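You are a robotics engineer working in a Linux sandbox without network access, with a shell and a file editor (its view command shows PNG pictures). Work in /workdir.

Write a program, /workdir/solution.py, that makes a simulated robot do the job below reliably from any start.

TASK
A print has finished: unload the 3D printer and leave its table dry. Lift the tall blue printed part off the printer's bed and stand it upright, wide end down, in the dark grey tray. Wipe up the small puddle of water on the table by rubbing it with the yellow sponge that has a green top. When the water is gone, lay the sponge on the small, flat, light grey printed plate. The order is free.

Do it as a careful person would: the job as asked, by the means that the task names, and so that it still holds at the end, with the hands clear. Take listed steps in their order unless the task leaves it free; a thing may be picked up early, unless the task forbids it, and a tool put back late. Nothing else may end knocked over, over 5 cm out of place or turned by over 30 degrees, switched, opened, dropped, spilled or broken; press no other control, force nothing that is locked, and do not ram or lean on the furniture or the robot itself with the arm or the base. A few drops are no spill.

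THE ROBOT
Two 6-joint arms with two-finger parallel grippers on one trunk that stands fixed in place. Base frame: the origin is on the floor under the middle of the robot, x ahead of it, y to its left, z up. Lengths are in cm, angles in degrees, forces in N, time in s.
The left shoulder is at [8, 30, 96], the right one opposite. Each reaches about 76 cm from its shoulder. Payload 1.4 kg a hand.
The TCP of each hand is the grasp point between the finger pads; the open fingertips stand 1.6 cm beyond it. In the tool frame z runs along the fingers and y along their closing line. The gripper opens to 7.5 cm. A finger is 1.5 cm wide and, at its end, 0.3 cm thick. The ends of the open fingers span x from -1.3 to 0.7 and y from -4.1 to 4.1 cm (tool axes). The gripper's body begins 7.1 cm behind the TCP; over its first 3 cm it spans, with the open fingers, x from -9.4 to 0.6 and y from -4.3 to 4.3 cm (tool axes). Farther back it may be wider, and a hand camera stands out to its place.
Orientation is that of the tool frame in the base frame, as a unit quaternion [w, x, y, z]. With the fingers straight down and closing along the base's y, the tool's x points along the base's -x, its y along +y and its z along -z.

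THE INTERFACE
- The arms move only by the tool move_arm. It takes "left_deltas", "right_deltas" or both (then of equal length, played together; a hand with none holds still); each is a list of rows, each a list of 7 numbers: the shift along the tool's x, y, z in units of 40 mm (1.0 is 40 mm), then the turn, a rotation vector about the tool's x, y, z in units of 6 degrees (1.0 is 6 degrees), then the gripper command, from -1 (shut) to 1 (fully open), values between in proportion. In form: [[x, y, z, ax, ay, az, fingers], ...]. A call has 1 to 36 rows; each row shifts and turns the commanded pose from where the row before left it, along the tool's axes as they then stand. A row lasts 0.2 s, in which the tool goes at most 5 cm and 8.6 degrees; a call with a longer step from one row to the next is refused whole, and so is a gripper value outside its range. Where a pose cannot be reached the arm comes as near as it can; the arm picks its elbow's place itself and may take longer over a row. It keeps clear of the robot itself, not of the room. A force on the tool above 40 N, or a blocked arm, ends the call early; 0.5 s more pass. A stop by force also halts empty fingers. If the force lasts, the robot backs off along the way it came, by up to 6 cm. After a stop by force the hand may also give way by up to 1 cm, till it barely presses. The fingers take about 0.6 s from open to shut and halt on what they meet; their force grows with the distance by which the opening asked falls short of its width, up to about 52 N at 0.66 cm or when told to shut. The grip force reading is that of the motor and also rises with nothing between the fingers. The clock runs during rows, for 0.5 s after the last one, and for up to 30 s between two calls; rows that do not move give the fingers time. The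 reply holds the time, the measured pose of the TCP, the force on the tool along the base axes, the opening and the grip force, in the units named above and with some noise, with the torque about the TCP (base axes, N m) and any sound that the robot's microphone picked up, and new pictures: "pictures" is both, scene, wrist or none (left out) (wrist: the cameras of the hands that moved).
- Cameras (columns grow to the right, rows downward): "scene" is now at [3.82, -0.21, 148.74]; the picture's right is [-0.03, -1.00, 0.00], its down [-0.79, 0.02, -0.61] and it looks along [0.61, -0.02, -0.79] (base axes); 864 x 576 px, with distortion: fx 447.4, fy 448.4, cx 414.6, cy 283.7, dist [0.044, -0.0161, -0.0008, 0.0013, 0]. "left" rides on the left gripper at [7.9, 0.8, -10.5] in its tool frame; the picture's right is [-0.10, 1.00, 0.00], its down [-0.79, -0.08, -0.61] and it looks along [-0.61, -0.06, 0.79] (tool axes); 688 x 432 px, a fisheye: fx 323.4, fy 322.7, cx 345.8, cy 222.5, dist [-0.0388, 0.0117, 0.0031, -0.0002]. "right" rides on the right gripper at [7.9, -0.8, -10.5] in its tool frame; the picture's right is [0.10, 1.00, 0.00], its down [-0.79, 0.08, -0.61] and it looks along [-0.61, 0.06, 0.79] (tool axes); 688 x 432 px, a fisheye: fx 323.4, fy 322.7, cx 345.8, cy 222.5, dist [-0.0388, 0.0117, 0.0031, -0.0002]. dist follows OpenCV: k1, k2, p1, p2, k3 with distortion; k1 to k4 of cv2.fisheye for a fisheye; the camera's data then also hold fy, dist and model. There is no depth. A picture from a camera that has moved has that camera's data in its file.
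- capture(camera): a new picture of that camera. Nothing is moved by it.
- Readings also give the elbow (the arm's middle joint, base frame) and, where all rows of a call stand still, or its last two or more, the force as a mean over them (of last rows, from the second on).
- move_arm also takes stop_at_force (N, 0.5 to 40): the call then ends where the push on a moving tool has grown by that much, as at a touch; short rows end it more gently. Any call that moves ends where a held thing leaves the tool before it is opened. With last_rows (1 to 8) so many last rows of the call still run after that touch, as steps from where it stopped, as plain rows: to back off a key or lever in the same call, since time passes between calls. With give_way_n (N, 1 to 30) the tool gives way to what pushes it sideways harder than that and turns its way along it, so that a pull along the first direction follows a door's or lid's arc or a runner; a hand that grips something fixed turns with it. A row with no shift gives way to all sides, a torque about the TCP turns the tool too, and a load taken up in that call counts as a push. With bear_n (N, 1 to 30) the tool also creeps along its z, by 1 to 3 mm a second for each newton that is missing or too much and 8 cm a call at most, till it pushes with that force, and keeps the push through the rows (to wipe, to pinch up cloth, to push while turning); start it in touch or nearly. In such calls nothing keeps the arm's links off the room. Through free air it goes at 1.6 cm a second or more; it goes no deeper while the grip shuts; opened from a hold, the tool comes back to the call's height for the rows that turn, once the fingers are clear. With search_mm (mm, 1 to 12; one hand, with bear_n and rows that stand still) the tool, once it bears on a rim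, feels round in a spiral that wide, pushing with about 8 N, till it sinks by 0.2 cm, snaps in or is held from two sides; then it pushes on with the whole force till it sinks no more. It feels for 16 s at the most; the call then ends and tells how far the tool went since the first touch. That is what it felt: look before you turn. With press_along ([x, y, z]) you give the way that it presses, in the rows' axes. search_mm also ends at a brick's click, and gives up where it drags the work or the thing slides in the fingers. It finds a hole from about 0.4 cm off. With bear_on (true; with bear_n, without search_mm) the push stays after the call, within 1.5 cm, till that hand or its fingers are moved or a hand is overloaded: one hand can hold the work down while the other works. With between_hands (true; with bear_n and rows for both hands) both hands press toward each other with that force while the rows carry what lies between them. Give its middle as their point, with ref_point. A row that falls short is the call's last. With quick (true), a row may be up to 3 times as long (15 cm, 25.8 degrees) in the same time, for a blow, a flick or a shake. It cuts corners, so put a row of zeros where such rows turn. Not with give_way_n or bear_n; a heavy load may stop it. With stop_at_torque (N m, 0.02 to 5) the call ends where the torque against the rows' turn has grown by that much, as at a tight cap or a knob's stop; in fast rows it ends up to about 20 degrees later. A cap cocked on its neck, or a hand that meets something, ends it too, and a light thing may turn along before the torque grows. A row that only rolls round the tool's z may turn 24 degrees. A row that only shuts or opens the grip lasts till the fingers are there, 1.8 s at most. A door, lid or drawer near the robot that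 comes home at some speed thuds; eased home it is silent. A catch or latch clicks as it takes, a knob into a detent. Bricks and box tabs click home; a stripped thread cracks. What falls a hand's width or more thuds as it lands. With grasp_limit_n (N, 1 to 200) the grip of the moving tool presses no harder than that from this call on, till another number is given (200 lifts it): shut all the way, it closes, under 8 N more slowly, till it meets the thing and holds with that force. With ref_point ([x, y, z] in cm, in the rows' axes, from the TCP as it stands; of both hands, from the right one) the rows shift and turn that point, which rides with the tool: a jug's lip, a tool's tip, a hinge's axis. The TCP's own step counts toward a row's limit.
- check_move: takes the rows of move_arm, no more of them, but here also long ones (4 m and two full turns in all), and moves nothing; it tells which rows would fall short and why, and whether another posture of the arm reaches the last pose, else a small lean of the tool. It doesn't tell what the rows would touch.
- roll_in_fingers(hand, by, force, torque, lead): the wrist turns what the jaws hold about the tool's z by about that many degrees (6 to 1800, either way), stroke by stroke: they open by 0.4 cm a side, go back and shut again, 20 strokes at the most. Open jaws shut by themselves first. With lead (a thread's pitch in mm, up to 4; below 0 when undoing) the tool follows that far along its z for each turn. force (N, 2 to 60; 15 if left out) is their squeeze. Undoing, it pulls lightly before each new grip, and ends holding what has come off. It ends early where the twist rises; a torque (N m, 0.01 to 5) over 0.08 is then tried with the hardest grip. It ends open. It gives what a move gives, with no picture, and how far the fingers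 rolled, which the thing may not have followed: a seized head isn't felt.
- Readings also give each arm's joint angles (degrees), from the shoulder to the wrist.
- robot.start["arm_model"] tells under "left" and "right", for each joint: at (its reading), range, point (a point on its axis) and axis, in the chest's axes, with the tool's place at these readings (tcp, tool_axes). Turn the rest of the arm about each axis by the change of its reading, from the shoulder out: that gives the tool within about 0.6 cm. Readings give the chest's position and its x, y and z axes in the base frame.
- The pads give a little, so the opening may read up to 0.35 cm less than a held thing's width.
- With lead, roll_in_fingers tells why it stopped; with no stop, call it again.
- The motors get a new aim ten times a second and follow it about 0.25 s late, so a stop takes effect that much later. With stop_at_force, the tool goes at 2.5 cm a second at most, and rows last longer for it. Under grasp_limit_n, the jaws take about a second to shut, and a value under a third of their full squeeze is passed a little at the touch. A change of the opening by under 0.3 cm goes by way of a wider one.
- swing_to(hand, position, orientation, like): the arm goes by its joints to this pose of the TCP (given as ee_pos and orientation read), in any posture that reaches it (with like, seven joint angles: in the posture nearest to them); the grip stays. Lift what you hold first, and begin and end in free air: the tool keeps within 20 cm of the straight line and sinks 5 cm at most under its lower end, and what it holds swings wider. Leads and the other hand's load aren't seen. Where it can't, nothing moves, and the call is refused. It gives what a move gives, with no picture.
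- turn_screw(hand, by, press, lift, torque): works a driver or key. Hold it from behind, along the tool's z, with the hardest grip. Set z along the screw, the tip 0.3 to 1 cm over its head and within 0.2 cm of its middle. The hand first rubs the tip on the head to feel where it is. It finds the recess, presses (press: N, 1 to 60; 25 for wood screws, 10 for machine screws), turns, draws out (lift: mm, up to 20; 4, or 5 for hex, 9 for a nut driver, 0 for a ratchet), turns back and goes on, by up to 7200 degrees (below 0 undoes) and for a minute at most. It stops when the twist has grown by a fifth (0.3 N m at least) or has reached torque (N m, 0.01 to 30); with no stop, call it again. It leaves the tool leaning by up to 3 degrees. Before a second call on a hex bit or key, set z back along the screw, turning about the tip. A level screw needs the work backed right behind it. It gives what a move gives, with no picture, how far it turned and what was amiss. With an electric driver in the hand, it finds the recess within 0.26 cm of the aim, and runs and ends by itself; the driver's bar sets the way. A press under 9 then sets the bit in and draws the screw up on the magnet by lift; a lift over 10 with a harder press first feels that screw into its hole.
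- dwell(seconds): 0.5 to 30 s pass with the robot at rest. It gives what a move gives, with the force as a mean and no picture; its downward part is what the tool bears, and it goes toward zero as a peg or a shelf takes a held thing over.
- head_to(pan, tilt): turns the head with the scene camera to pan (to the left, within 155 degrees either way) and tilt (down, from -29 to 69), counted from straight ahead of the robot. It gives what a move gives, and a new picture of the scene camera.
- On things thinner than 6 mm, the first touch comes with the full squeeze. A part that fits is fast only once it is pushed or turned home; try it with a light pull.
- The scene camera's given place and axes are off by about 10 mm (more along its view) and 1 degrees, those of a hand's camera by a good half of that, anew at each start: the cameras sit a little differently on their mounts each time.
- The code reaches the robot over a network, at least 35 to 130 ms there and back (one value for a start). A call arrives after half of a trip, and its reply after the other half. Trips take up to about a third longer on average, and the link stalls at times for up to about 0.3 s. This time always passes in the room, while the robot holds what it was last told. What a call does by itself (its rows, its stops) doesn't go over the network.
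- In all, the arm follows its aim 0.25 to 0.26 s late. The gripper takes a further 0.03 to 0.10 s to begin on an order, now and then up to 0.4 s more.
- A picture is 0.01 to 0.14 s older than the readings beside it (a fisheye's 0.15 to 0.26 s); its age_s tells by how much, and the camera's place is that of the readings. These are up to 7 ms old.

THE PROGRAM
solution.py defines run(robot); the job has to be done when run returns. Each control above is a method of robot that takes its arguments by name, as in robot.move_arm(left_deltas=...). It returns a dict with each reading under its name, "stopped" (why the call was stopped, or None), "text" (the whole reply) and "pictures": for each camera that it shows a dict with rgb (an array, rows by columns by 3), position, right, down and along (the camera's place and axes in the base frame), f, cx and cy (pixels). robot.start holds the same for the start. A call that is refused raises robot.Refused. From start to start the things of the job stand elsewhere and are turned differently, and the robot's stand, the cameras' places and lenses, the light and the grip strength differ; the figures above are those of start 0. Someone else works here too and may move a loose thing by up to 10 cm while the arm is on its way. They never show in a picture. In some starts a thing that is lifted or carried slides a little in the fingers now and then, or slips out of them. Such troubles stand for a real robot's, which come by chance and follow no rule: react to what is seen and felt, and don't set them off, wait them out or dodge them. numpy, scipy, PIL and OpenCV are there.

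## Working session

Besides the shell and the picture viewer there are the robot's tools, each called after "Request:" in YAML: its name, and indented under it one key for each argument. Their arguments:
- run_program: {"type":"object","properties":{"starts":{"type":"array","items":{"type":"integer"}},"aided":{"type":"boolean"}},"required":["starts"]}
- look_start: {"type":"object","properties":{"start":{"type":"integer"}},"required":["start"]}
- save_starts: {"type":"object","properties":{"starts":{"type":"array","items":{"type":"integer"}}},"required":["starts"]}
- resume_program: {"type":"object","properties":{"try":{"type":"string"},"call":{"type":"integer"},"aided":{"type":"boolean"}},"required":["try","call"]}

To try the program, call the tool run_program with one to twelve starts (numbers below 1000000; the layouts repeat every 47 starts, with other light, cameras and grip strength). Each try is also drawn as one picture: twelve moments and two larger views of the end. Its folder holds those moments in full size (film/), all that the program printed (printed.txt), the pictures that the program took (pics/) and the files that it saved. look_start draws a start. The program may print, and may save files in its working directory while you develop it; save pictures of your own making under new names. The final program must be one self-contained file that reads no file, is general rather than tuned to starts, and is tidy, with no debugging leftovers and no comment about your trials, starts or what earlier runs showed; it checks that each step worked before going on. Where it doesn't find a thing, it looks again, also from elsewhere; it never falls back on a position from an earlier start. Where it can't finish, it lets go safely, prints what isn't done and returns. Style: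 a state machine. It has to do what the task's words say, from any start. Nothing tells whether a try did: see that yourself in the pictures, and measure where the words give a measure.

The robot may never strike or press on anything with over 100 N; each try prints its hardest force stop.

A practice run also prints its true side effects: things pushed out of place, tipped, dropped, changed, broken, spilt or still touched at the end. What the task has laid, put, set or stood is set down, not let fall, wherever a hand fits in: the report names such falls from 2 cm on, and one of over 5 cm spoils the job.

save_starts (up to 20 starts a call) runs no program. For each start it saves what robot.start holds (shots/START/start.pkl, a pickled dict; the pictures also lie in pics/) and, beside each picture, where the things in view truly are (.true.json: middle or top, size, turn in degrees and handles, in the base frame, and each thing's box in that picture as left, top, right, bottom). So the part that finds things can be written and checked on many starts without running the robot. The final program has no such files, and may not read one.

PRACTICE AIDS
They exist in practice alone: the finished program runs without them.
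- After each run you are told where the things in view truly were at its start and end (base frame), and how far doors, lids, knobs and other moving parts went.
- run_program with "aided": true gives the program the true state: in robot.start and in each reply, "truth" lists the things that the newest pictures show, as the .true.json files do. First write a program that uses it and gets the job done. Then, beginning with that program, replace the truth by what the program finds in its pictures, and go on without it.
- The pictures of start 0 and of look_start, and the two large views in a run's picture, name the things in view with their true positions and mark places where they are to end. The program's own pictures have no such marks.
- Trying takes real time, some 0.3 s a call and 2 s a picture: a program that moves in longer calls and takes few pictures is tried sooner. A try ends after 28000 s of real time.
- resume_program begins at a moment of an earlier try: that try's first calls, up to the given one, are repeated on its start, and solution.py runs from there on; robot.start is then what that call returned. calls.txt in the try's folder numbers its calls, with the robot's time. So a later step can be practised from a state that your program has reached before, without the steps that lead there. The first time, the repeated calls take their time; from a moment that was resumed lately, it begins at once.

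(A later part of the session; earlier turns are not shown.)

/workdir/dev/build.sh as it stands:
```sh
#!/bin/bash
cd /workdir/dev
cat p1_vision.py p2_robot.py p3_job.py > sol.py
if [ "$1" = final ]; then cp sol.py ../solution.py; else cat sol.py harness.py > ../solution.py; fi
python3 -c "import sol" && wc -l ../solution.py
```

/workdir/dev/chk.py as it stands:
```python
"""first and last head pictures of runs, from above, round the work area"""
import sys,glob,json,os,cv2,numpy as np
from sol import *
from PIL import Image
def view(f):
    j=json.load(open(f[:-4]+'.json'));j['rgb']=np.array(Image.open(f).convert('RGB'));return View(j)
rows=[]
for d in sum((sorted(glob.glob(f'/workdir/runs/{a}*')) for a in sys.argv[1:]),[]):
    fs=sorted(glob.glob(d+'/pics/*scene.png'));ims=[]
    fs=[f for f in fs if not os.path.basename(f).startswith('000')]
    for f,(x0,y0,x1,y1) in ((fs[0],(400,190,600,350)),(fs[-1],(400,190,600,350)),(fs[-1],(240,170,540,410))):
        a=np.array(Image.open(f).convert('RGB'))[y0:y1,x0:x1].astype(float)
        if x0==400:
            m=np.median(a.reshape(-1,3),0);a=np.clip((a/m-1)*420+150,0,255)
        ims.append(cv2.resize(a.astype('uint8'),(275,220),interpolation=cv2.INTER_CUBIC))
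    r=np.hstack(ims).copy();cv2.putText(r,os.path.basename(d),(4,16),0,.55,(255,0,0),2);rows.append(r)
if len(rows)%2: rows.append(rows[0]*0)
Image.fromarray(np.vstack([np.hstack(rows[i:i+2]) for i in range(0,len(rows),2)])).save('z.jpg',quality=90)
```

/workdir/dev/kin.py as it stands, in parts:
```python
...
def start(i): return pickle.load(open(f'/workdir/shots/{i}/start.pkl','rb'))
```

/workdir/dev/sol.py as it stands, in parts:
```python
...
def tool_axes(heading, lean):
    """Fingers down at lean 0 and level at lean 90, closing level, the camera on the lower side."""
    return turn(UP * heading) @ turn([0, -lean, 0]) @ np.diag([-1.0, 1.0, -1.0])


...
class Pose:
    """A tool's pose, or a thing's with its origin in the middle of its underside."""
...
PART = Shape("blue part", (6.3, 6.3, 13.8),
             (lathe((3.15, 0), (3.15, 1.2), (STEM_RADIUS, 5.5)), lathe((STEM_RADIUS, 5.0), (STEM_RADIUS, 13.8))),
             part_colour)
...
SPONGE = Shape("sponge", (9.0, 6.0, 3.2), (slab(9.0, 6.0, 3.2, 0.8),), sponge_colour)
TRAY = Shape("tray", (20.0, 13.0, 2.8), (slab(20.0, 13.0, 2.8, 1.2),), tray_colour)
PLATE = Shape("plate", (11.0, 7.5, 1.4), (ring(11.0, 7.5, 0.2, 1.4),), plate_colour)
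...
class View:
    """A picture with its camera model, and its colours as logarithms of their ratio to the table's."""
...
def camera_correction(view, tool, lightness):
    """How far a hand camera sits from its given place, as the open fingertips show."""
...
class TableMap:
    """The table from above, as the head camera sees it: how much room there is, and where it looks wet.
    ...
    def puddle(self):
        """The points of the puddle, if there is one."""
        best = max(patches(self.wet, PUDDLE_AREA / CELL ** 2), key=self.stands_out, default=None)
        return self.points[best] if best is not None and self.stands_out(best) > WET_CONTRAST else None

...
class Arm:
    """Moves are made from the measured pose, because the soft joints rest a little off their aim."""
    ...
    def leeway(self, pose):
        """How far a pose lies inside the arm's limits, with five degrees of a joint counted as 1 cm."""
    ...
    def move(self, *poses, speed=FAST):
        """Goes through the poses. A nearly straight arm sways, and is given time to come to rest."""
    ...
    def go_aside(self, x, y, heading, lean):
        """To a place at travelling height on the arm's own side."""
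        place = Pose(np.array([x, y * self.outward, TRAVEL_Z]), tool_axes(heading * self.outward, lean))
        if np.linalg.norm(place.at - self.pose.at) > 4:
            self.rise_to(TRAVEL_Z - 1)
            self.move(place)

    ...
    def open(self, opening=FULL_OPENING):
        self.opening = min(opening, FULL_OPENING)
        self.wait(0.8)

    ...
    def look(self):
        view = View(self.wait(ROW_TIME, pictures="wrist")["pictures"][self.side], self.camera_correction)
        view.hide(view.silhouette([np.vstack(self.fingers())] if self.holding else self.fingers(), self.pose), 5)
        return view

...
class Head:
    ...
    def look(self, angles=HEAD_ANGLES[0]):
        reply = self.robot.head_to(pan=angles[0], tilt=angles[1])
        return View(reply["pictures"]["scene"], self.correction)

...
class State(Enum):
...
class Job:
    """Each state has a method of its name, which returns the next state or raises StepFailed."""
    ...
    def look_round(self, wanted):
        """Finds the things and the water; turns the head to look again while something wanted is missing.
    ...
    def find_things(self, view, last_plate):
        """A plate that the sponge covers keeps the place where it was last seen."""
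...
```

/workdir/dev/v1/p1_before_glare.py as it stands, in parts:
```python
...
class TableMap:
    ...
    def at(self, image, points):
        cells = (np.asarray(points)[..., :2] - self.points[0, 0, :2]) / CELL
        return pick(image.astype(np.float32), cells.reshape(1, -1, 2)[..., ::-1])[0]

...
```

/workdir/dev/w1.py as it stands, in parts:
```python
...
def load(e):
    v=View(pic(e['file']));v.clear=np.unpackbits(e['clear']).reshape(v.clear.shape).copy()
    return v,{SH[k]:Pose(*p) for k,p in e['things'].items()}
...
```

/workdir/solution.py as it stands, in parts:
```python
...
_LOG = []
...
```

```bash
cd /workdir/dev && python3 chk.py 033_ && for s in 3 8 21 40; do echo "--- $s"; awk '/== REGRIP_PART/{f=1} f{print} /== GRASP_PART/{if(f){exit}}' ../runs/033_start$s/trace.txt | cut -c1-190; grep -n "water" ../runs/033_start$s/trace.txt | cut -c1-90; done; awk '/== SET_PART/{f=1} f{print} /== SURVEY/{if(f){exit}}' ../runs/033_start3/trace.txt | cut -c1-200
```

```text
--- 3
== REGRIP_PART
  #28 t=49.9 l n=10 d=2.8 at=[ 80.33  23.42 114.42] hd=-5 lean=104.2 w=3.1 F=[-3.5, 0.0, -0.1]  
  #29 t=51.8 l n=6 d=0.0 at=[ 80.33  23.42 114.4 ] hd=-5 lean=104.2 w=3.1 F=[-2.6, 1.1, -0.3]  
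MOVED blue printed part [80.5, 23.8, 108.3] -> [80.9, 23.7, 105.8] yaw -90.0 -> -90.0 at #30
  #30 t=54.2 l n=9 d=2.7 at=[ 80.91  23.41 111.94] hd=-5 lean=102.4 w=3.1 F=[5.0, 0.1, 1.5]  
  #31 t=56.0 l n=6 d=0.0 at=[ 80.91  23.35 111.92] hd=-5 lean=102.4 w=3.1 F=[-0.6, -0.3, 0.6]  
  #32 t=56.9 l n=1 d=0.0 at=[ 80.91  23.35 111.92] hd=-5 lean=102.4 w=3.1 F=[-0.6, 0.1, 1.7] PIC 
    release [80.9, 23.7, 105.8] 1 hand [ 80.91  23.35 111.92] hd -5
  #33 t=58.5 l n=4 d=0.0 at=[ 80.91  23.33 111.92] hd=-5 lean=102.4 w=4.1 F=[-4.5, 0.4, -0.1]  
  #34 t=60.1 l n=4 d=0.0 at=[ 80.91  23.34 111.93] hd=-5 lean=102.4 w=7.49 F=[-4.4, 0.7, 0.8]  
    held at [12.92 -0.7  -2.95] lean 103.5
== GRASP_PART
21:    water (array([ 56.95, -18.42,  90.  ]), 23.9375) ['the blue part does not stand in 
115:    water (array([ 56.93, -20.41,  90.  ]), 25.0625) ['the table is still wet', 'the s
144:    water (array([ 56.97, -20.37,  90.  ]), 26.8125)  headcorr [ 0.66  0.02 -0.11] [-0
173:    water None  headcorr [ 0.66  0.02 -0.11] [-0.02  0.94  0.24]
212:    water None [] headcorr [ 0.66  0.02 -0.11] [-0.02  0.94  0.24]
--- 8
== REGRIP_PART
  #25 t=46.1 l n=25 d=7.5 at=[ 75.24  23.41 114.18] hd=-6 lean=89.0 w=3.07 F=[-6.2, 0.1, -1.0]  
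MOVED blue printed part [75.3, 23.7, 108.2] -> [75.7, 23.7, 105.8] yaw -90.0 -> -90.0 at #26
  #26 t=48.5 l n=9 d=2.7 at=[ 75.9   23.26 111.8 ] hd=-6 lean=86.9 w=3.07 F=[-9.3, 1.8, -3.2]  
  #27 t=49.4 l n=1 d=0.0 at=[ 75.91  23.3  111.81] hd=-6 lean=87.1 w=3.07 F=[-7.0, 1.1, -1.4] PIC 
    release [75.7, 23.6, 105.8] 1 hand [ 75.91  23.3  111.81] hd -6
  #28 t=51.5 l n=4 d=0.0 at=[ 75.91  23.36 111.84] hd=-6 lean=87.1 w=4.07 F=[0.6, 1.2, -1.4]  
  #29 t=53.1 l n=4 d=0.0 at=[ 75.91  23.31 111.84] hd=-6 lean=87.1 w=7.47 F=[0.0, 0.3, -0.6]  
    held at [12.93  0.27  0.78] lean 85.5
== GRASP_PART
18:    water (array([ 54.85, -20.02,  90.  ]), 26.125) ['the blue part does not stand in t
110:    water (array([ 52.25, -19.91,  90.  ]), 24.75) ['the table is still wet', 'the spo
140:    water (array([ 52.03, -19.92,  90.  ]), 26.3125)  headcorr [ 0.11  0.8  -0.21] [-1
166:    water (array([ 54.72, -21.78,  90.  ]), 0.5)  headcorr [ 0.11  0.8  -0.21] [-1.05 
195:    water None  headcorr [ 0.11  0.8  -0.21] [-1.05  0.21  0.17]
228:    water None [] headcorr [ 0.11  0.8  -0.21] [-1.05  0.21  0.17]
--- 21
== REGRIP_PART
  #24 t=40.9 l n=10 d=3.0 at=[ 74.52  34.27 114.95] hd=4 lean=87.6 w=3.06 F=[-12.1, -0.9, -5.2]  
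MOVED blue printed part [75.3, 33.9, 107.7] -> [75.7, 34.0, 105.8] yaw -90.0 -> -90.0 at #25
  #25 t=43.2 l n=8 d=2.1 at=[ 75.04  34.29 113.01] hd=3 lean=86.4 w=3.06 F=[-7.4, -0.6, -1.2]  
  #26 t=44.0 l n=1 d=0.0 at=[ 75.03  34.29 113.03] hd=3 lean=86.4 w=3.06 F=[-1.2, -0.8, 0.5] PIC 
    release [75.7, 34.0, 105.8] 0 hand [ 75.03  34.29 113.03] hd 3
  #27 t=45.6 l n=4 d=0.0 at=[ 75.07  34.27 113.24] hd=4 lean=86.8 w=4.07 F=[0.4, -0.3, 1.4]  
  #28 t=47.5 l n=4 d=0.0 at=[ 75.07  34.27 113.23] hd=3 lean=86.8 w=7.47 F=[-3.8, 0.0, -0.2]  
    held at [13.24  0.04  1.45] lean 83.9
== GRASP_PART
18:    water (array([ 53.42, -11.04,  90.  ]), 25.8125) ['the blue part does not stand in 
110:    water (array([52.46, -9.62, 90.  ]), 25.375) ['the table is still wet', 'the spong
138:    water (array([52.23, -9.79, 90.  ]), 29.5625)  headcorr [-0.39  0.37 -0.89] [-0.45
167:    water None  headcorr [-0.39  0.37 -0.89] [-0.45 -0.55  0.14]
205:    water None [] headcorr [-0.39  0.37 -0.89] [-0.45 -0.55  0.14]
--- 40
== REGRIP_PART
  #28 t=48.7 l n=27 d=7.8 at=[ 74.49  28.56 114.74] hd=-1 lean=86.8 w=3.12 F=[-7.0, 0.7, -2.7]  
MOVED blue printed part [75.2, 28.6, 107.9] -> [75.5, 28.6, 106.0] yaw -90.0 -> -90.0 at #29
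  #29 t=50.9 l n=8 d=2.4 at=[ 74.98  28.56 112.87] hd=-1 lean=85.3 w=3.12 F=[-2.3, -0.5, -0.1]  
  #30 t=51.7 l n=1 d=0.0 at=[ 74.98  28.54 112.88] hd=-1 lean=85.3 w=3.12 F=[-3.2, 0.3, -1.2] PIC 
    release [75.5, 28.6, 106.0] 1 hand [ 74.98  28.54 112.88] hd -1
  #31 t=53.3 l n=4 d=0.0 at=[ 74.98  28.54 112.88] hd=-1 lean=85.3 w=4.11 F=[-6.6, 0.2, -1.6]  
  #32 t=54.9 l n=4 d=0.0 at=[ 75.02  28.56 113.04] hd=-1 lean=85.7 w=7.5 F=[-5.4, -0.1, -1.0]  
    held at [12.86  0.71  1.89] lean 81.0
== GRASP_PART
18:    water (array([ 50.35, -15.08,  90.  ]), 21.375) ['the blue part does not stand in t
113:    water (array([ 52.3 , -14.19,  90.  ]), 22.6875) ['the table is still wet', 'the s
140:    water (array([ 52.18, -14.86,  90.  ]), 25.9375)  headcorr [-0.33 -0.54 -1.8 ] [ 0
169:    water (array([ 50.61, -12.23,  90.  ]), 1.8125)  headcorr [-0.33 -0.54 -1.8 ] [ 0.
199:    water None  headcorr [-0.33 -0.54 -1.8 ] [ 0.65 -0.21 -0.19]
232:    water None [] headcorr [-0.33 -0.54 -1.8 ] [ 0.65 -0.21 -0.19]
== SET_PART
  #48 t=86.8 l n=1 d=0.0 at=[ 67.04  24.64 119.65] hd=-5 lean=106.4 w=3.07 F=[5.9, -0.8, -0.5] PIC 
    fit blue part hand: mid [ 67.06  24.54 115.4 ] yaw -0 tilt [-1.5 -4.9] agr 0.93/0.71 truth [67.0, 24.9, 115.8] -90.0 6
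  #49 t=88.1 head_to {'pan': 0, 'tilt': 47}
    fit foot of the blue part head: mid [ 67.35  26.5  109.46] yaw -0 tilt [-1.5 -4.9] agr 0.82/0.62 truth [67.0, 24.9, 115.8] -90.0 6
    fit tray head: mid [65.7   1.52 91.4 ] yaw 103 tilt [-0.  0.] agr 0.88/1.00 truth [65.2, 1.6, 91.4] 103.0 0
  #50 t=90.6 l n=7 d=11.2 at=[ 66.84  24.61 110.19] hd=-5 lean=107.7 w=3.07 F=[1.5, 0.5, 1.8]  
  #51 t=94.4 l n=16 d=26.7 at=[ 67.62  -2.75 107.56] hd=-57 lean=88.3 w=3.07 F=[-8.2, 3.3, -2.9]  
  #52 t=95.3 l n=1 d=0.0 at=[ 67.63  -2.73 107.58] hd=-57 lean=88.4 w=3.07 F=[-7.9, 3.2, -2.4] PIC 
    fit blue part hand: mid [ 66.99  -1.84 103.66] yaw -52 tilt [9.7 7.4] agr 0.96/0.70 truth [67.1, -1.4, 103.7] -142.0 13
  #53 t=96.5 head_to {'pan': 0, 'tilt': 47}
    fit foot of the blue part head: mid [66.45 -0.44 97.84] yaw -52 tilt [9.7 7.4] agr 0.91/0.67 truth [67.1, -1.4, 103.7] -142.0 13
    fit tray head: mid [65.47  1.23 91.4 ] yaw 103 tilt [0. 0.] agr 0.90/0.79 truth [65.2, 1.6, 91.4] 103.0 0
    touch_down to [ 67.36  -3.21 101.34]
  #54 t=97.8 l n=1 d=0.6 at=[ 67.36  -3.24 107.28] hd=-58 lean=87.6 w=3.07 F=[-8.2, 3.5, -2.6]  
  #55 t=99.2 l n=4 d=3.0 at=[ 67.36  -3.3  104.58] hd=-58 lean=87.5 w=3.07 F=[1.0, -0.7, 2.9]  
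  #56 t=100.0 l n=1 d=0.6 at=[ 67.43  -3.36 104.1 ] hd=-58 lean=87.7 w=3.07 F=[1.5, -0.7, 2.0]  
  #57 t=100.8 l n=1 d=0.6 at=[ 67.45  -3.3  103.45] hd=-58 lean=87.4 w=3.07 F=[2.0, -0.5, 1.8]  
  #58 t=101.7 l n=1 d=0.6 at=[ 67.42  -3.32 103.04] hd=-58 lean=87.5 w=3.07 F=[0.2, 0.1, 0.6]  
  #59 t=102.5 l n=1 d=0.6 at=[ 67.51  -3.34 102.4 ] hd=-58 lean=87.5 w=3.07 F=[0.4, -0.6, 0.9]  
  #60 t=103.4 l n=1 d=0.6 at=[ 67.54  -3.38 101.77] hd=-58 lean=87.5 w=3.07 F=[1.9, -0.8, 1.0]  
  #61 t=104.3 l n=1 d=0.6 at=[ 67.56  -3.4  101.66] hd=-58 lean=88.2 w=3.07 F=[-3.6, 1.0, 1.8]  
  #62 t=105.4 l n=1 d=0.6 at=[ 67.59  -3.39 101.62] hd=-58 lean=88.9 w=3.07 F=[-3.9, 1.8, 2.7]  
    touch 0.28 above expected, height_error -0.34
  #63 t=106.2 l n=1 d=0.0 at=[ 67.59  -3.39 101.64] hd=-58 lean=88.8 w=3.07 F=[1.3, 0.0, 2.8] PIC 
    release [67.1, -2.1, 97.8] 12 hand [ 67.59  -3.39 101.64] hd -58
  #64 t=107.9 l n=4 d=0.0 at=[ 67.59  -3.39 101.62] hd=-58 lean=88.9 w=4.06 F=[-2.3, 1.6, 2.0]  
  #65 t=109.7 l n=4 d=0.0 at=[ 67.5   -3.4  101.34] hd=-58 lean=88.5 w=7.46 F=[0.8, 0.0, 0.9]  
  #66 t=111.9 l n=8 d=12.5 at=[ 62.01   5.64 105.71] hd=-58 lean=87.5 w=7.46 F=[7.8, -1.2, 0.7]  
  #67 t=115.2 l n=13 d=36.7 at=[ 34.02  32.95 103.01] hd=-1 lean=40.6 w=7.46 F=[-0.5, -1.6, -2.0]  
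    held at [10.73 -0.2  -2.25] lean 100.6
== SURVEY
```

View /workdir/dev/z.jpg

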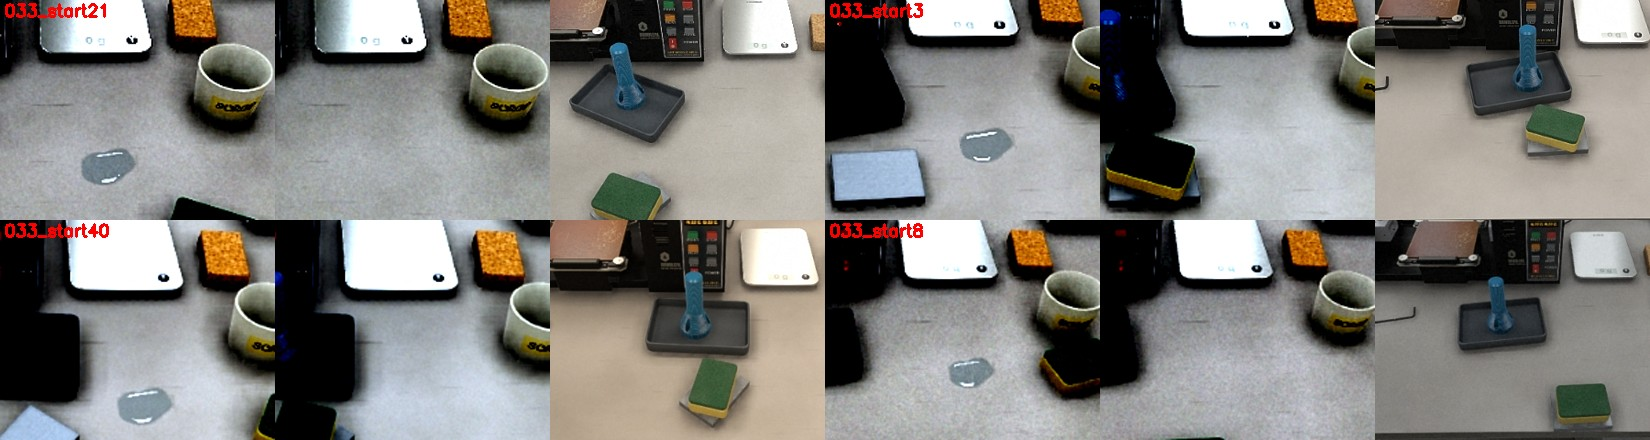

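```bash
cd /workdir/dev && cat > inject5.py <<'EOF'


# ======== data collection (development only)
def _survey(self):
    for arm in self.arms:
        arm.go_aside(21, 56, 60, 20)
    self.look_round((PART, TRAY, SPONGE, PLATE))
    arm = self.left
    for x, y, z, heading, lean in ((40, 26, 116, 0, 10), (38, 16, 116, -25, -5), (36, 0, 116, -45, -5), (42, -4, 114, -45, -10)):
        p = Pose(np.array([x, y, z], float), tool_axes(heading, lean))
        print('   leeway', arm.leeway(p))
        arm.move(p)
        v = arm.look()
        _LOG[-1][1]['corr'] = (arm.camera_correction.at, np.packbits(v.clear))
    return State.FINISHED
Job.survey = _survey
EOF
./build.sh && cat inject5.py >> ../solution.py && python3 - <<'EOF'
from sol import *
import pickle
s=pickle.load(open('/workdir/shots/0/start.pkl','rb'))
class R: start=s
a=Arm(R,'left')
for x, y, z, heading, lean in ((40, 26, 116, 0, 10), (38, 16, 116, -25, -5), (36, 0, 116, -45, -5), (42, -4, 114, -45, -10)):
    print(a.leeway(Pose(np.array([x, y, z], float), tool_axes(heading, lean))))
EOF
```

```text
1555 ../solution.py
-6.588859023752593
-8.369089784581865
-12.38580620772779
-17.741183015409476
```

```bash
cd /workdir/dev && python3 - <<'EOF'
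from sol import *
import pickle
s=pickle.load(open('/workdir/shots/0/start.pkl','rb'))
class R: start=s
a=Arm(R,'left')
for x,y,h in ((34,30,0),(38,28,-5),(34,20,-25),(32,12,-40),(28,8,-45),(34,6,-45)):
    for lean in (0,10,20):
        print(x,y,h,lean,[ (z,round(a.leeway(Pose(np.array([x, y, z], float), tool_axes(h, lean))),1)) for z in (103,106,109,112,115)])
EOF
```

```text
34 30 0 0 [(103, -0.2), (106, -1.7), (109, -3.4), (112, -5.7), (115, -8.7)]
34 30 0 10 [(103, 1.9), (106, 0.5), (109, -1.1), (112, -2.9), (115, -5.4)]
34 30 0 20 [(103, 4.0), (106, 2.6), (109, 1.2), (112, -0.4), (115, -2.2)]
38 28 -5 0 [(103, -0.9), (106, -2.6), (109, -4.9), (112, -7.7), (115, -8.1)]
38 28 -5 10 [(103, 1.6), (106, 0.1), (109, -1.7), (112, -4.0), (115, -6.8)]
38 28 -5 20 [(103, 4.1), (106, 2.6), (109, 1.1), (112, -0.6), (115, -2.9)]
34 20 -25 0 [(103, -0.4), (106, -2.0), (109, -3.9), (112, -6.8), (115, -8.4)]
34 20 -25 10 [(103, 1.8), (106, 0.3), (109, -1.3), (112, -3.2), (115, -7.1)]
34 20 -25 20 [(103, 4.0), (106, 2.6), (109, 1.2), (112, -0.5), (115, -2.4)]
32 12 -40 0 [(103, -0.8), (106, -2.4), (109, -4.6), (112, -7.7), (115, -8.1)]
32 12 -40 10 [(103, 1.7), (106, 0.1), (109, -1.6), (112, -3.8), (115, -6.9)]
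32 12 -40 20 [(103, 4.0), (106, 2.6), (109, 1.1), (112, -0.6), (115, -2.8)]
28 8 -45 0 [(103, -0.7), (106, -2.3), (109, -4.4), (112, -7.8), (115, -8.2)]
28 8 -45 10 [(103, 1.7), (106, 0.2), (109, -1.5), (112, -3.6), (115, -7.0)]
28 8 -45 20 [(103, 4.1), (106, 2.7), (109, 1.1), (112, -0.5), (115, -2.7)]
34 6 -45 0 [(103, -2.6), (106, -6.0), (109, -6.5), (112, -6.9), (115, -7.3)]
34 6 -45 10 [(103, 0.8), (106, -1.0), (109, -3.8), (112, -5.6), (115, -6.0)]
34 6 -45 20 [(103, 3.7), (106, 2.2), (109, 0.4), (112, -1.9), (115, -4.7)]
```

```bash
cd /workdir/dev && sed -i 's/in ((40, 26, 116, 0, 10).*$/in ((44, 26, 109, -5, 24), (30, 22, 109, -25, 20), (24, 8, 108, -35, 20), (34, -2, 108, -45, 22)):/' inject5.py && ./build.sh && cat inject5.py >> ../solution.py && python3 - <<'EOF'
from sol import *
import pickle
s=pickle.load(open('/workdir/shots/0/start.pkl','rb'))
class R: start=s
a=Arm(R,'left')
for x, y, z, heading, lean in ((44, 26, 109, -5, 24), (30, 22, 109, -25, 20), (24, 8, 108, -35, 20), (34, -2, 108, -45, 22)):
    print(a.leeway(Pose(np.array([x, y, z], float), tool_axes(heading, lean))))
EOF
```

```text
1555 ../solution.py
1.5254575210826942
1.050416684889592
1.5172105841205166
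-0.11282251041296831
```

Request:
run_program:
  starts: [3,21,3065,40,8]
  aided: true

```text
start 3: the program ran to its end; ended at 33 s after 22 calls; force stops 0; side effects: sponge was laid on the spill, not wiped over it; picture: runs/034_start3/film.png
truly, at the start (base frame, cm): blue printed part middle [81.0, 23.9, 105.8], turned -90.0 degrees; finished parts tray middle [65.2, 1.6, 91.4], turned 103.0 degrees; sponge middle [56.8, -45.2, 91.6]; grey printed plate middle [51.0, -5.2, 90.7], turned -86.0 degrees; hex key middle [65.0, 34.0, 90.2], turned -78.0 degrees; pliers middle [47.2, 59.9, 90.8], turned -90.0 degrees; scrap tub middle [68.0, -37.0, 93.5], turned -90.0 degrees; printed test cube middle [68.5, 51.0, 91.0], turned 21.0 degrees
truly, at the end (base frame, cm): blue printed part middle [81.0, 23.9, 105.8], turned -90.0 degrees; finished parts tray middle [65.2, 1.6, 91.4], turned 103.0 degrees; sponge middle [56.8, -45.2, 91.6]; grey printed plate middle [51.0, -5.2, 90.7], turned -86.0 degrees; print key middle [75.4, -0.7, 106.1], slid to -0.0 (shut 0.0, open 0.3); stop key middle [75.4, -4.3, 106.1], slid to -0.0 (shut 0.0, open 0.3); heat key middle [75.4, -0.7, 103.0], slid to -0.0 (shut 0.0, open 0.3); feed key middle [75.4, -4.3, 103.0], slid to -0.0 (shut 0.0, open 0.3); bed key middle [75.4, -0.7, 99.9], slid to -0.0 (shut 0.0, open 0.3); home key middle [75.4, -4.3, 99.9], slid to -0.0 (shut 0.0, open 0.3); printer power switch middle [75.2, -0.7, 96.7], turned to 14.0 degrees (shut -14.0, open 14.0)
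truly, parts that move: print key slides from 0 (shut) to 3 (open) mm: -0 at the start, -0 to -0 on the way, -0 at the end; print bed slides from 0 (shut) to 170 (open) mm: 170 at the start, 170 to 170 on the way, 170 at the end; heat key slides from 0 (shut) to 3 (open) mm: -0 at the start, -0 to -0 on the way, -0 at the end; bed key slides from 0 (shut) to 3 (open) mm: -0 at the start, -0 to -0 on the way, -0 at the end; printer power switch turns from -14 (shut) to 14 (open) degrees: 14 at the start, 14 to 14 on the way, 14 at the end; head cable chain slides from 0 (shut) to 55 (open) mm: 0 at the start, 0 to 0 on the way, 0 at the end; stop key slides from 0 (shut) to 3 (open) mm: -0 at the start, -0 to -0 on the way, -0 at the end; feed key slides from 0 (shut) to 3 (open) mm: -0 at the start, -0 to -0 on the way, -0 at the end
blue p [ 18.2 -20.4  14.4] 0; sponge [40.3  3.   0.9] ; PREPARE 
Not done: nothing has been done.

start 21: the program ran to its end; ended at 27 s after 19 calls; force stops 0; side effects: sponge was laid on the spill, not wiped over it; picture: runs/034_start21/film.png
truly, at the start (base frame, cm): blue printed part middle [76.0, 33.9, 105.8], turned -90.0 degrees; finished parts tray middle [58.3, 18.0, 91.4], turned -117.0 degrees; sponge middle [40.2, -20.3, 91.6]; grey printed plate middle [35.2, 14.3, 90.7], turned -44.0 degrees; hex key middle [60.0, 44.0, 90.2], turned -78.0 degrees; bed cleaner spray trigger middle [60.5, -56.7, 108.0], turned to -0.0 degrees (shut 0.0, open 20.0); bed cleaner spray middle [62.0, -54.0, 101.2], turned 60.0 degrees; pliers middle [42.2, 69.9, 90.8], turned -90.0 degrees; heat key middle [70.4, 9.3, 103.0], slid to -0.0 (shut 0.0, open 0.3); scrap tub middle [63.0, -27.0, 93.5], turned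 -90.0 degrees; print key middle [70.4, 9.3, 106.1], slid to -0.0 (shut 0.0, open 0.3)
truly, at the end (base frame, cm): blue printed part middle [76.0, 33.9, 105.8], turned -90.0 degrees; finished parts tray middle [58.3, 18.0, 91.4], turned -117.0 degrees; sponge middle [40.2, -20.3, 91.6]; grey printed plate middle [35.2, 14.3, 90.7], turned -44.0 degrees; stop key middle [70.4, 5.7, 106.1], slid to -0.0 (shut 0.0, open 0.3); feed key middle [70.4, 5.7, 103.0], slid to -0.0 (shut 0.0, open 0.3); home key middle [70.4, 5.7, 99.9], slid to -0.0 (shut 0.0, open 0.3); print key middle [70.4, 9.3, 106.1], slid to -0.0 (shut 0.0, open 0.3); heat key middle [70.4, 9.3, 103.0], slid to -0.0 (shut 0.0, open 0.3); bed key middle [70.4, 9.3, 99.9], slid to -0.0 (shut 0.0, open 0.3); printer power switch middle [70.2, 9.3, 96.7], turned to 14.0 degrees (shut -14.0, open 14.0); bed cleaner spray trigger middle [60.5, -56.7, 108.0], turned to -0.0 degrees (shut 0.0, open 20.0); scrap tub middle [63.0, -27.0, 93.5], turned -90.0 degrees; bed cleaner spray middle [62.0, -54.0, 101.2], turned 60.0 degrees
truly, parts that move: bed cleaner spray trigger turns from 0 (shut) to 20 (open) degrees: -0 at the start, -0 to -0 on the way, -0 at the end; heat key slides from 0 (shut) to 3 (open) mm: -0 at the start, -0 to -0 on the way, -0 at the end; print key slides from 0 (shut) to 3 (open) mm: -0 at the start, -0 to -0 on the way, -0 at the end; bed key slides from 0 (shut) to 3 (open) mm: -0 at the start, -0 to -0 on the way, -0 at the end; printer power switch turns from -14 (shut) to 14 (open) degrees: 14 at the start, 14 to 14 on the way, 14 at the end; stop key slides from 0 (shut) to 3 (open) mm: -0 at the start, -0 to -0 on the way, -0 at the end; feed key slides from 0 (shut) to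 3 (open) mm: -0 at the start, -0 to -0 on the way, -0 at the end; home key slides from 0 (shut) to 3 (open) mm: -0 at the start, -0 to -0 on the way, -0 at the end
blue p [-22.2   8.6  14.4] 0; sponge [ 27.6 -21.4   0.9] ; PREPARE 
Not done: nothing has been done.

start 3065: the program ran to its end; ended at 32 s after 22 calls; force stops 0; side effects: sponge was laid on the spill, not wiped over it; picture: runs/034_start3065/film.png
truly, at the start (base frame, cm): blue printed part middle [81.0, 28.9, 105.8], turned -90.0 degrees; finished parts tray middle [63.1, 10.0, 91.4], turned 171.0 degrees; sponge middle [45.0, -38.7, 91.6]; grey printed plate middle [43.6, 3.4, 90.7], turned -100.0 degrees; hex key middle [65.0, 39.0, 90.2], turned -78.0 degrees; scrap tub middle [68.0, -32.0, 93.5], turned -90.0 degrees; pliers middle [47.2, 64.9, 90.8], turned -90.0 degrees
truly, at the end (base frame, cm): blue printed part middle [81.0, 28.9, 105.8], turned -90.0 degrees; finished parts tray middle [63.1, 10.0, 91.4], turned 171.0 degrees; sponge middle [45.0, -38.7, 91.6]; grey printed plate middle [43.6, 3.4, 90.7], turned -100.0 degrees; stop key middle [75.4, 0.7, 106.1], slid to -0.0 (shut 0.0, open 0.3); feed key middle [75.4, 0.7, 103.0], slid to -0.0 (shut 0.0, open 0.3); print key middle [75.4, 4.3, 106.1], slid to -0.0 (shut 0.0, open 0.3); heat key middle [75.4, 4.3, 103.0], slid to -0.0 (shut 0.0, open 0.3); home key middle [75.4, 0.7, 99.9], slid to -0.0 (shut 0.0, open 0.3); bed key middle [75.4, 4.3, 99.9], slid to -0.0 (shut 0.0, open 0.3); printer power switch middle [75.2, 4.3, 96.7], turned to 14.0 degrees (shut -14.0, open 14.0); bed cleaner spray trigger middle [65.5, -61.7, 108.0], turned to -0.0 degrees (shut 0.0, open 20.0)
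truly, parts that move: bed cleaner spray trigger turns from 0 (shut) to 20 (open) degrees: -0 at the start, -0 to -0 on the way, -0 at the end; print key slides from 0 (shut) to 3 (open) mm: -0 at the start, -0 to -0 on the way, -0 at the end; heat key slides from 0 (shut) to 3 (open) mm: -0 at the start, -0 to -0 on the way, -0 at the end; bed key slides from 0 (shut) to 3 (open) mm: -0 at the start, -0 to -0 on the way, -0 at the end; printer power switch turns from -14 (shut) to 14 (open) degrees: 14 at the start, 14 to 14 on the way, 14 at the end; stop key slides from 0 (shut) to 3 (open) mm: -0 at the start, -0 to -0 on the way, -0 at the end; feed key slides from 0 (shut) to 3 (open) mm: -0 at the start, -0 to -0 on the way, -0 at the end; print bed slides from 0 (shut) to 170 (open) mm: 170 at the start, 170 to 170 on the way, 170 at the end
blue p [-14.7 -21.5  14.4] 0; sponge [41.2  8.7  0.9] ; PREPARE 
Not done: nothing has been done.

start 40: the program ran to its end; ended at 28 s after 19 calls; force stops 0; side effects: sponge was laid on the spill, not wiped over it; picture: runs/034_start40/film.png
truly, at the start (base frame, cm): blue printed part middle [76.0, 28.9, 105.8], turned -90.0 degrees; finished parts tray middle [60.1, 3.1, 91.4], turned 87.0 degrees; sponge middle [46.7, -32.5, 91.6]; grey printed plate middle [44.4, 0.0, 90.7], turned -37.0 degrees; hex key middle [60.0, 39.0, 90.2], turned -78.0 degrees; pliers middle [42.2, 64.9, 90.8], turned -90.0 degrees; bed cleaner spray trigger middle [60.5, -61.7, 108.0], turned to -0.0 degrees (shut 0.0, open 20.0); bed cleaner spray middle [62.0, -59.0, 101.2], turned 60.0 degrees; scrap tub middle [63.0, -32.0, 93.5], turned -90.0 degrees; printed test cube middle [63.5, 56.0, 91.0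], turned 21.0 degrees
truly, at the end (base frame, cm): blue printed part middle [76.0, 28.9, 105.8], turned -90.0 degrees; finished parts tray middle [60.1, 3.1, 91.4], turned 87.0 degrees; sponge middle [46.7, -32.5, 91.6]; grey printed plate middle [44.4, 0.0, 90.7], turned -37.0 degrees; stop key middle [70.4, 0.7, 106.1], slid to -0.0 (shut 0.0, open 0.3); feed key middle [70.4, 0.7, 103.0], slid to -0.0 (shut 0.0, open 0.3); print key middle [70.4, 4.3, 106.1], slid to -0.0 (shut 0.0, open 0.3); heat key middle [70.4, 4.3, 103.0], slid to -0.0 (shut 0.0, open 0.3); home key middle [70.4, 0.7, 99.9], slid to -0.0 (shut 0.0, open 0.3); bed key middle [70.4, 4.3, 99.9], slid to -0.0 (shut 0.0, open 0.3); printer power switch middle [70.2, 4.3, 96.7], turned to 14.0 degrees (shut -14.0, open 14.0); bed cleaner spray trigger middle [60.5, -61.7, 108.0], turned to -0.0 degrees (shut 0.0, open 20.0); bed cleaner spray middle [62.0, -59.0, 101.2], turned 60.0 degrees; scrap tub middle [63.0, -32.0, 93.5], turned -90.0 degrees
truly, parts that move: bed cleaner spray trigger turns from 0 (shut) to 20 (open) degrees: -0 at the start, -0 to -0 on the way, -0 at the end; print key slides from 0 (shut) to 3 (open) mm: -0 at the start, -0 to -0 on the way, -0 at the end; heat key slides from 0 (shut) to 3 (open) mm: -0 at the start, -0 to -0 on the way, -0 at the end; bed key slides from 0 (shut) to 3 (open) mm: -0 at the start, -0 to -0 on the way, -0 at the end; printer power switch turns from -14 (shut) to 14 (open) degrees: 14 at the start, 14 to 14 on the way, 14 at the end; stop key slides from 0 (shut) to 3 (open) mm: -0 at the start, -0 to -0 on the way, -0 at the end; print bed slides from 0 (shut) to 170 (open) mm: 170 at the start, 170 to 170 on the way, 170 at the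 end; feed key slides from 0 (shut) to 3 (open) mm: -0 at the start, -0 to -0 on the way, -0 at the end
blue p [ 26.6 -14.5  14.4] 0; sponge [ 21.4 -24.6   0.9] ; PREPARE 
Not done: nothing has been done.

start 8: the program ran to its end; ended at 29 s after 19 calls; force stops 0; side effects: sponge was laid on the spill, not wiped over it; picture: runs/034_start8/film.png
truly, at the start (base frame, cm): blue printed part middle [76.0, 23.9, 105.8], turned -90.0 degrees; finished parts tray middle [56.2, 7.5, 91.4], turned 97.0 degrees; sponge middle [51.8, -35.9, 91.6]; grey printed plate middle [33.8, -9.1, 90.7], turned 93.0 degrees; hex key middle [60.0, 34.0, 90.2], turned -78.0 degrees; pliers middle [42.2, 59.9, 90.8], turned -90.0 degrees; printed test cube middle [63.5, 51.0, 91.0], turned 21.0 degrees; scrap tub middle [63.0, -37.0, 93.5], turned -90.0 degrees; bed cleaner spray trigger middle [60.5, -66.7, 108.0], turned to -0.0 degrees (shut 0.0, open 20.0); bed cleaner spray middle [62.0, -64.0, 101.2], turned 60.0 degrees; printed gear middle [60.0, 60.0, 90.8], turned -90.0 degrees
truly, at the end (base frame, cm): blue printed part middle [76.0, 23.9, 105.8], turned -90.0 degrees; finished parts tray middle [56.2, 7.5, 91.4], turned 97.0 degrees; sponge middle [51.8, -35.9, 91.6]; grey printed plate middle [33.8, -9.1, 90.7], turned 93.0 degrees; print key middle [70.4, -0.7, 106.1], slid to -0.0 (shut 0.0, open 0.3); heat key middle [70.4, -0.7, 103.0], slid to -0.0 (shut 0.0, open 0.3); bed key middle [70.4, -0.7, 99.9], slid to -0.0 (shut 0.0, open 0.3); home key middle [70.4, -4.3, 99.9], slid to -0.0 (shut 0.0, open 0.3); printer power switch middle [70.2, -0.7, 96.7], turned to 14.0 degrees (shut -14.0, open 14.0); bed cleaner spray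 trigger middle [60.5, -66.7, 108.0], turned to -0.0 degrees (shut 0.0, open 20.0); bed cleaner spray middle [62.0, -64.0, 101.2], turned 60.0 degrees
truly, parts that move: bed cleaner spray trigger turns from 0 (shut) to 20 (open) degrees: -0 at the start, -0 to -0 on the way, -0 at the end; print bed slides from 0 (shut) to 170 (open) mm: 170 at the start, 170 to 170 on the way, 170 at the end; print key slides from 0 (shut) to 3 (open) mm: -0 at the start, -0 to -0 on the way, -0 at the end; heat key slides from 0 (shut) to 3 (open) mm: -0 at the start, -0 to -0 on the way, -0 at the end; bed key slides from 0 (shut) to 3 (open) mm: -0 at the start, -0 to -0 on the way, -0 at the end; head cable chain slides from 0 (shut) to 55 (open) mm: 0 at the start, 0 to 0 on the way, 0 at the end; printer power switch turns from -14 (shut) to 14 (open) degrees: 14 at the start, 14 to 14 on the way, 14 at the end; stop key slides from 0 (shut) to 3 (open) mm: -0 at the start, -0 to -0 on the way, -0 at the end
blue p [ 13.9 -21.7  14.4] 0; sponge [-27.7 -16.6   0.9] ; PREPARE 
Not done: nothing has been done.
```

```bash
cd /workdir/dev && cat > h1.py <<'EOF'
import glob,pickle,cv2,numpy as np,sys
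from sol import *
from PIL import Image
np.set_printoptions(precision=1,suppress=True)
N={PART:'blue printed part',TRAY:'finished parts tray',SPONGE:'sponge',PLATE:'grey printed plate'}
rows=[]
for d in sorted(glob.glob('/workdir/runs/034_*')):
    L=pickle.load(open(d+'/log.pkl','rb'));T={t['name']:t for t in L[0][1]['truth']};ims=[]
    hp=[r for s,r in L[1:] if 'scene' in r['pictures']][0]['pictures']['scene']
    hv=View({**hp,'rgb':cv2.imdecode(hp['rgb'],1)});hf=Job.find_things(type('J',(),{'right':type('A',(),{'holding':False})})(),hv,None)
    hw=TableMap(hv,hf).puddle().mean(0)
    for s,r in L[1:]:
        if 'corr' not in r: continue
        p=r['pictures']['left'];p={**p,'rgb':cv2.imdecode(p['rgb'],1)}
        v=View(p,Pose(r['corr'][0],np.eye(3)));v.clear=np.unpackbits(r['corr'][1])[:v.clear.size].reshape(v.clear.shape)
        f=Job.find_things(type('J',(),{'right':type('A',(),{'holding':False})})(),v,None)
        w=TableMap(v,f).puddle()
        print(d[-9:],len(ims),{k.name:(q.at[:2]-T[N[k]]['centre'][:2]).round(1).tolist() for k,q in f.items()},None if w is None else ((w.mean(0)-hw)[:2],len(w)/16))
        ims.append(cv2.resize(p['rgb'],(430,270),interpolation=cv2.INTER_AREA))
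    rows.append(np.hstack(ims))
Image.fromarray(np.vstack(rows)).save('z.jpg',quality=88)
EOF
python3 h1.py
```

```text
4_start21 0 {'blue part': [3.0, 0.1], 'tray': [1.4, -0.5]} (array([-0.1,  0.3]), 30.625)
4_start21 1 {'sponge': [1.2, -2.4], 'tray': [2.0, -1.2], 'plate': [0.8, -0.8]} None
4_start21 2 {'blue part': [-8.0, -3.3], 'sponge': [3.4, -1.9], 'tray': [0.9, -1.1], 'plate': [0.2, -1.4]} (array([ 1.1, -1.8]), 33.5)
4_start21 3 {'sponge': [1.1, -2.2], 'tray': [-1.4, -4.0]} (array([ 0.2, -0.9]), 31.25)
34_start3 0 {'blue part': [-4.9, 2.1], 'sponge': [3.6, 2.0], 'tray': [1.4, 1.1], 'plate': [1.5, 0.7]} (array([2.1, 0.1]), 27.9375)
34_start3 1 {'tray': [0.5, 2.1]} None
34_start3 2 {'blue part': [-4.2, 2.7], 'sponge': [5.1, 0.5], 'plate': [0.7, 2.0]} (array([1.6, 0.5]), 28.5625)
34_start3 3 {'sponge': [2.8, 1.1], 'tray': [-0.2, 1.8], 'plate': [0.1, 1.0]} (array([ 1. , -0.2]), 28.0)
start3065 0 {'tray': [0.5, -1.6], 'plate': [-0.3, -0.4]} (array([-0.1, -2.6]), 36.5625)
start3065 1 {'sponge': [-1.3, 0.6], 'tray': [1.1, -2.7], 'plate': [0.1, -1.7]} None
start3065 2 {'blue part': [-1.4, -3.0], 'tray': [0.2, -2.8], 'plate': [-0.2, -1.8]} (array([ 0.5, -3.8]), 33.125)
start3065 3 {'tray': [0.6, -2.1], 'plate': [0.2, -1.3]} (array([ 0.7, -3.2]), 26.0)
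4_start40 0 {'blue part': [4.1, -2.2], 'tray': [-0.6, -0.7], 'plate': [-1.2, 1.6]} None
4_start40 1 {'sponge': [-3.1, 1.0], 'tray': [1.4, -2.9], 'plate': [-0.4, -0.7]} None
4_start40 2 {'plate': [1.5, -2.7]} (array([ 3.9, -5. ]), 32.25)
4_start40 3 {'sponge': [2.4, -1.8], 'tray': [6.3, -2.1], 'plate': [1.8, -1.4]} (array([ 3.8, -3.1]), 32.0)
34_start8 0 {'tray': [-0.2, 0.1]} (array([-4.6,  3.4]), 24.5)
34_start8 1 {'sponge': [-1.2, 4.5], 'tray': [0.0, -0.4], 'plate': [-0.6, 1.4]} None
34_start8 2 {'blue part': [4.4, -0.7], 'tray': [1.7, -0.8], 'plate': [0.2, -0.2]} (array([-2.5, -0.8]), 29.5625)
34_start8 3 {'sponge': [0.5, -0.5], 'tray': [1.6, -0.3], 'plate': [0.6, -0.0]} (array([-2.1, -0.5]), 31.125)
```

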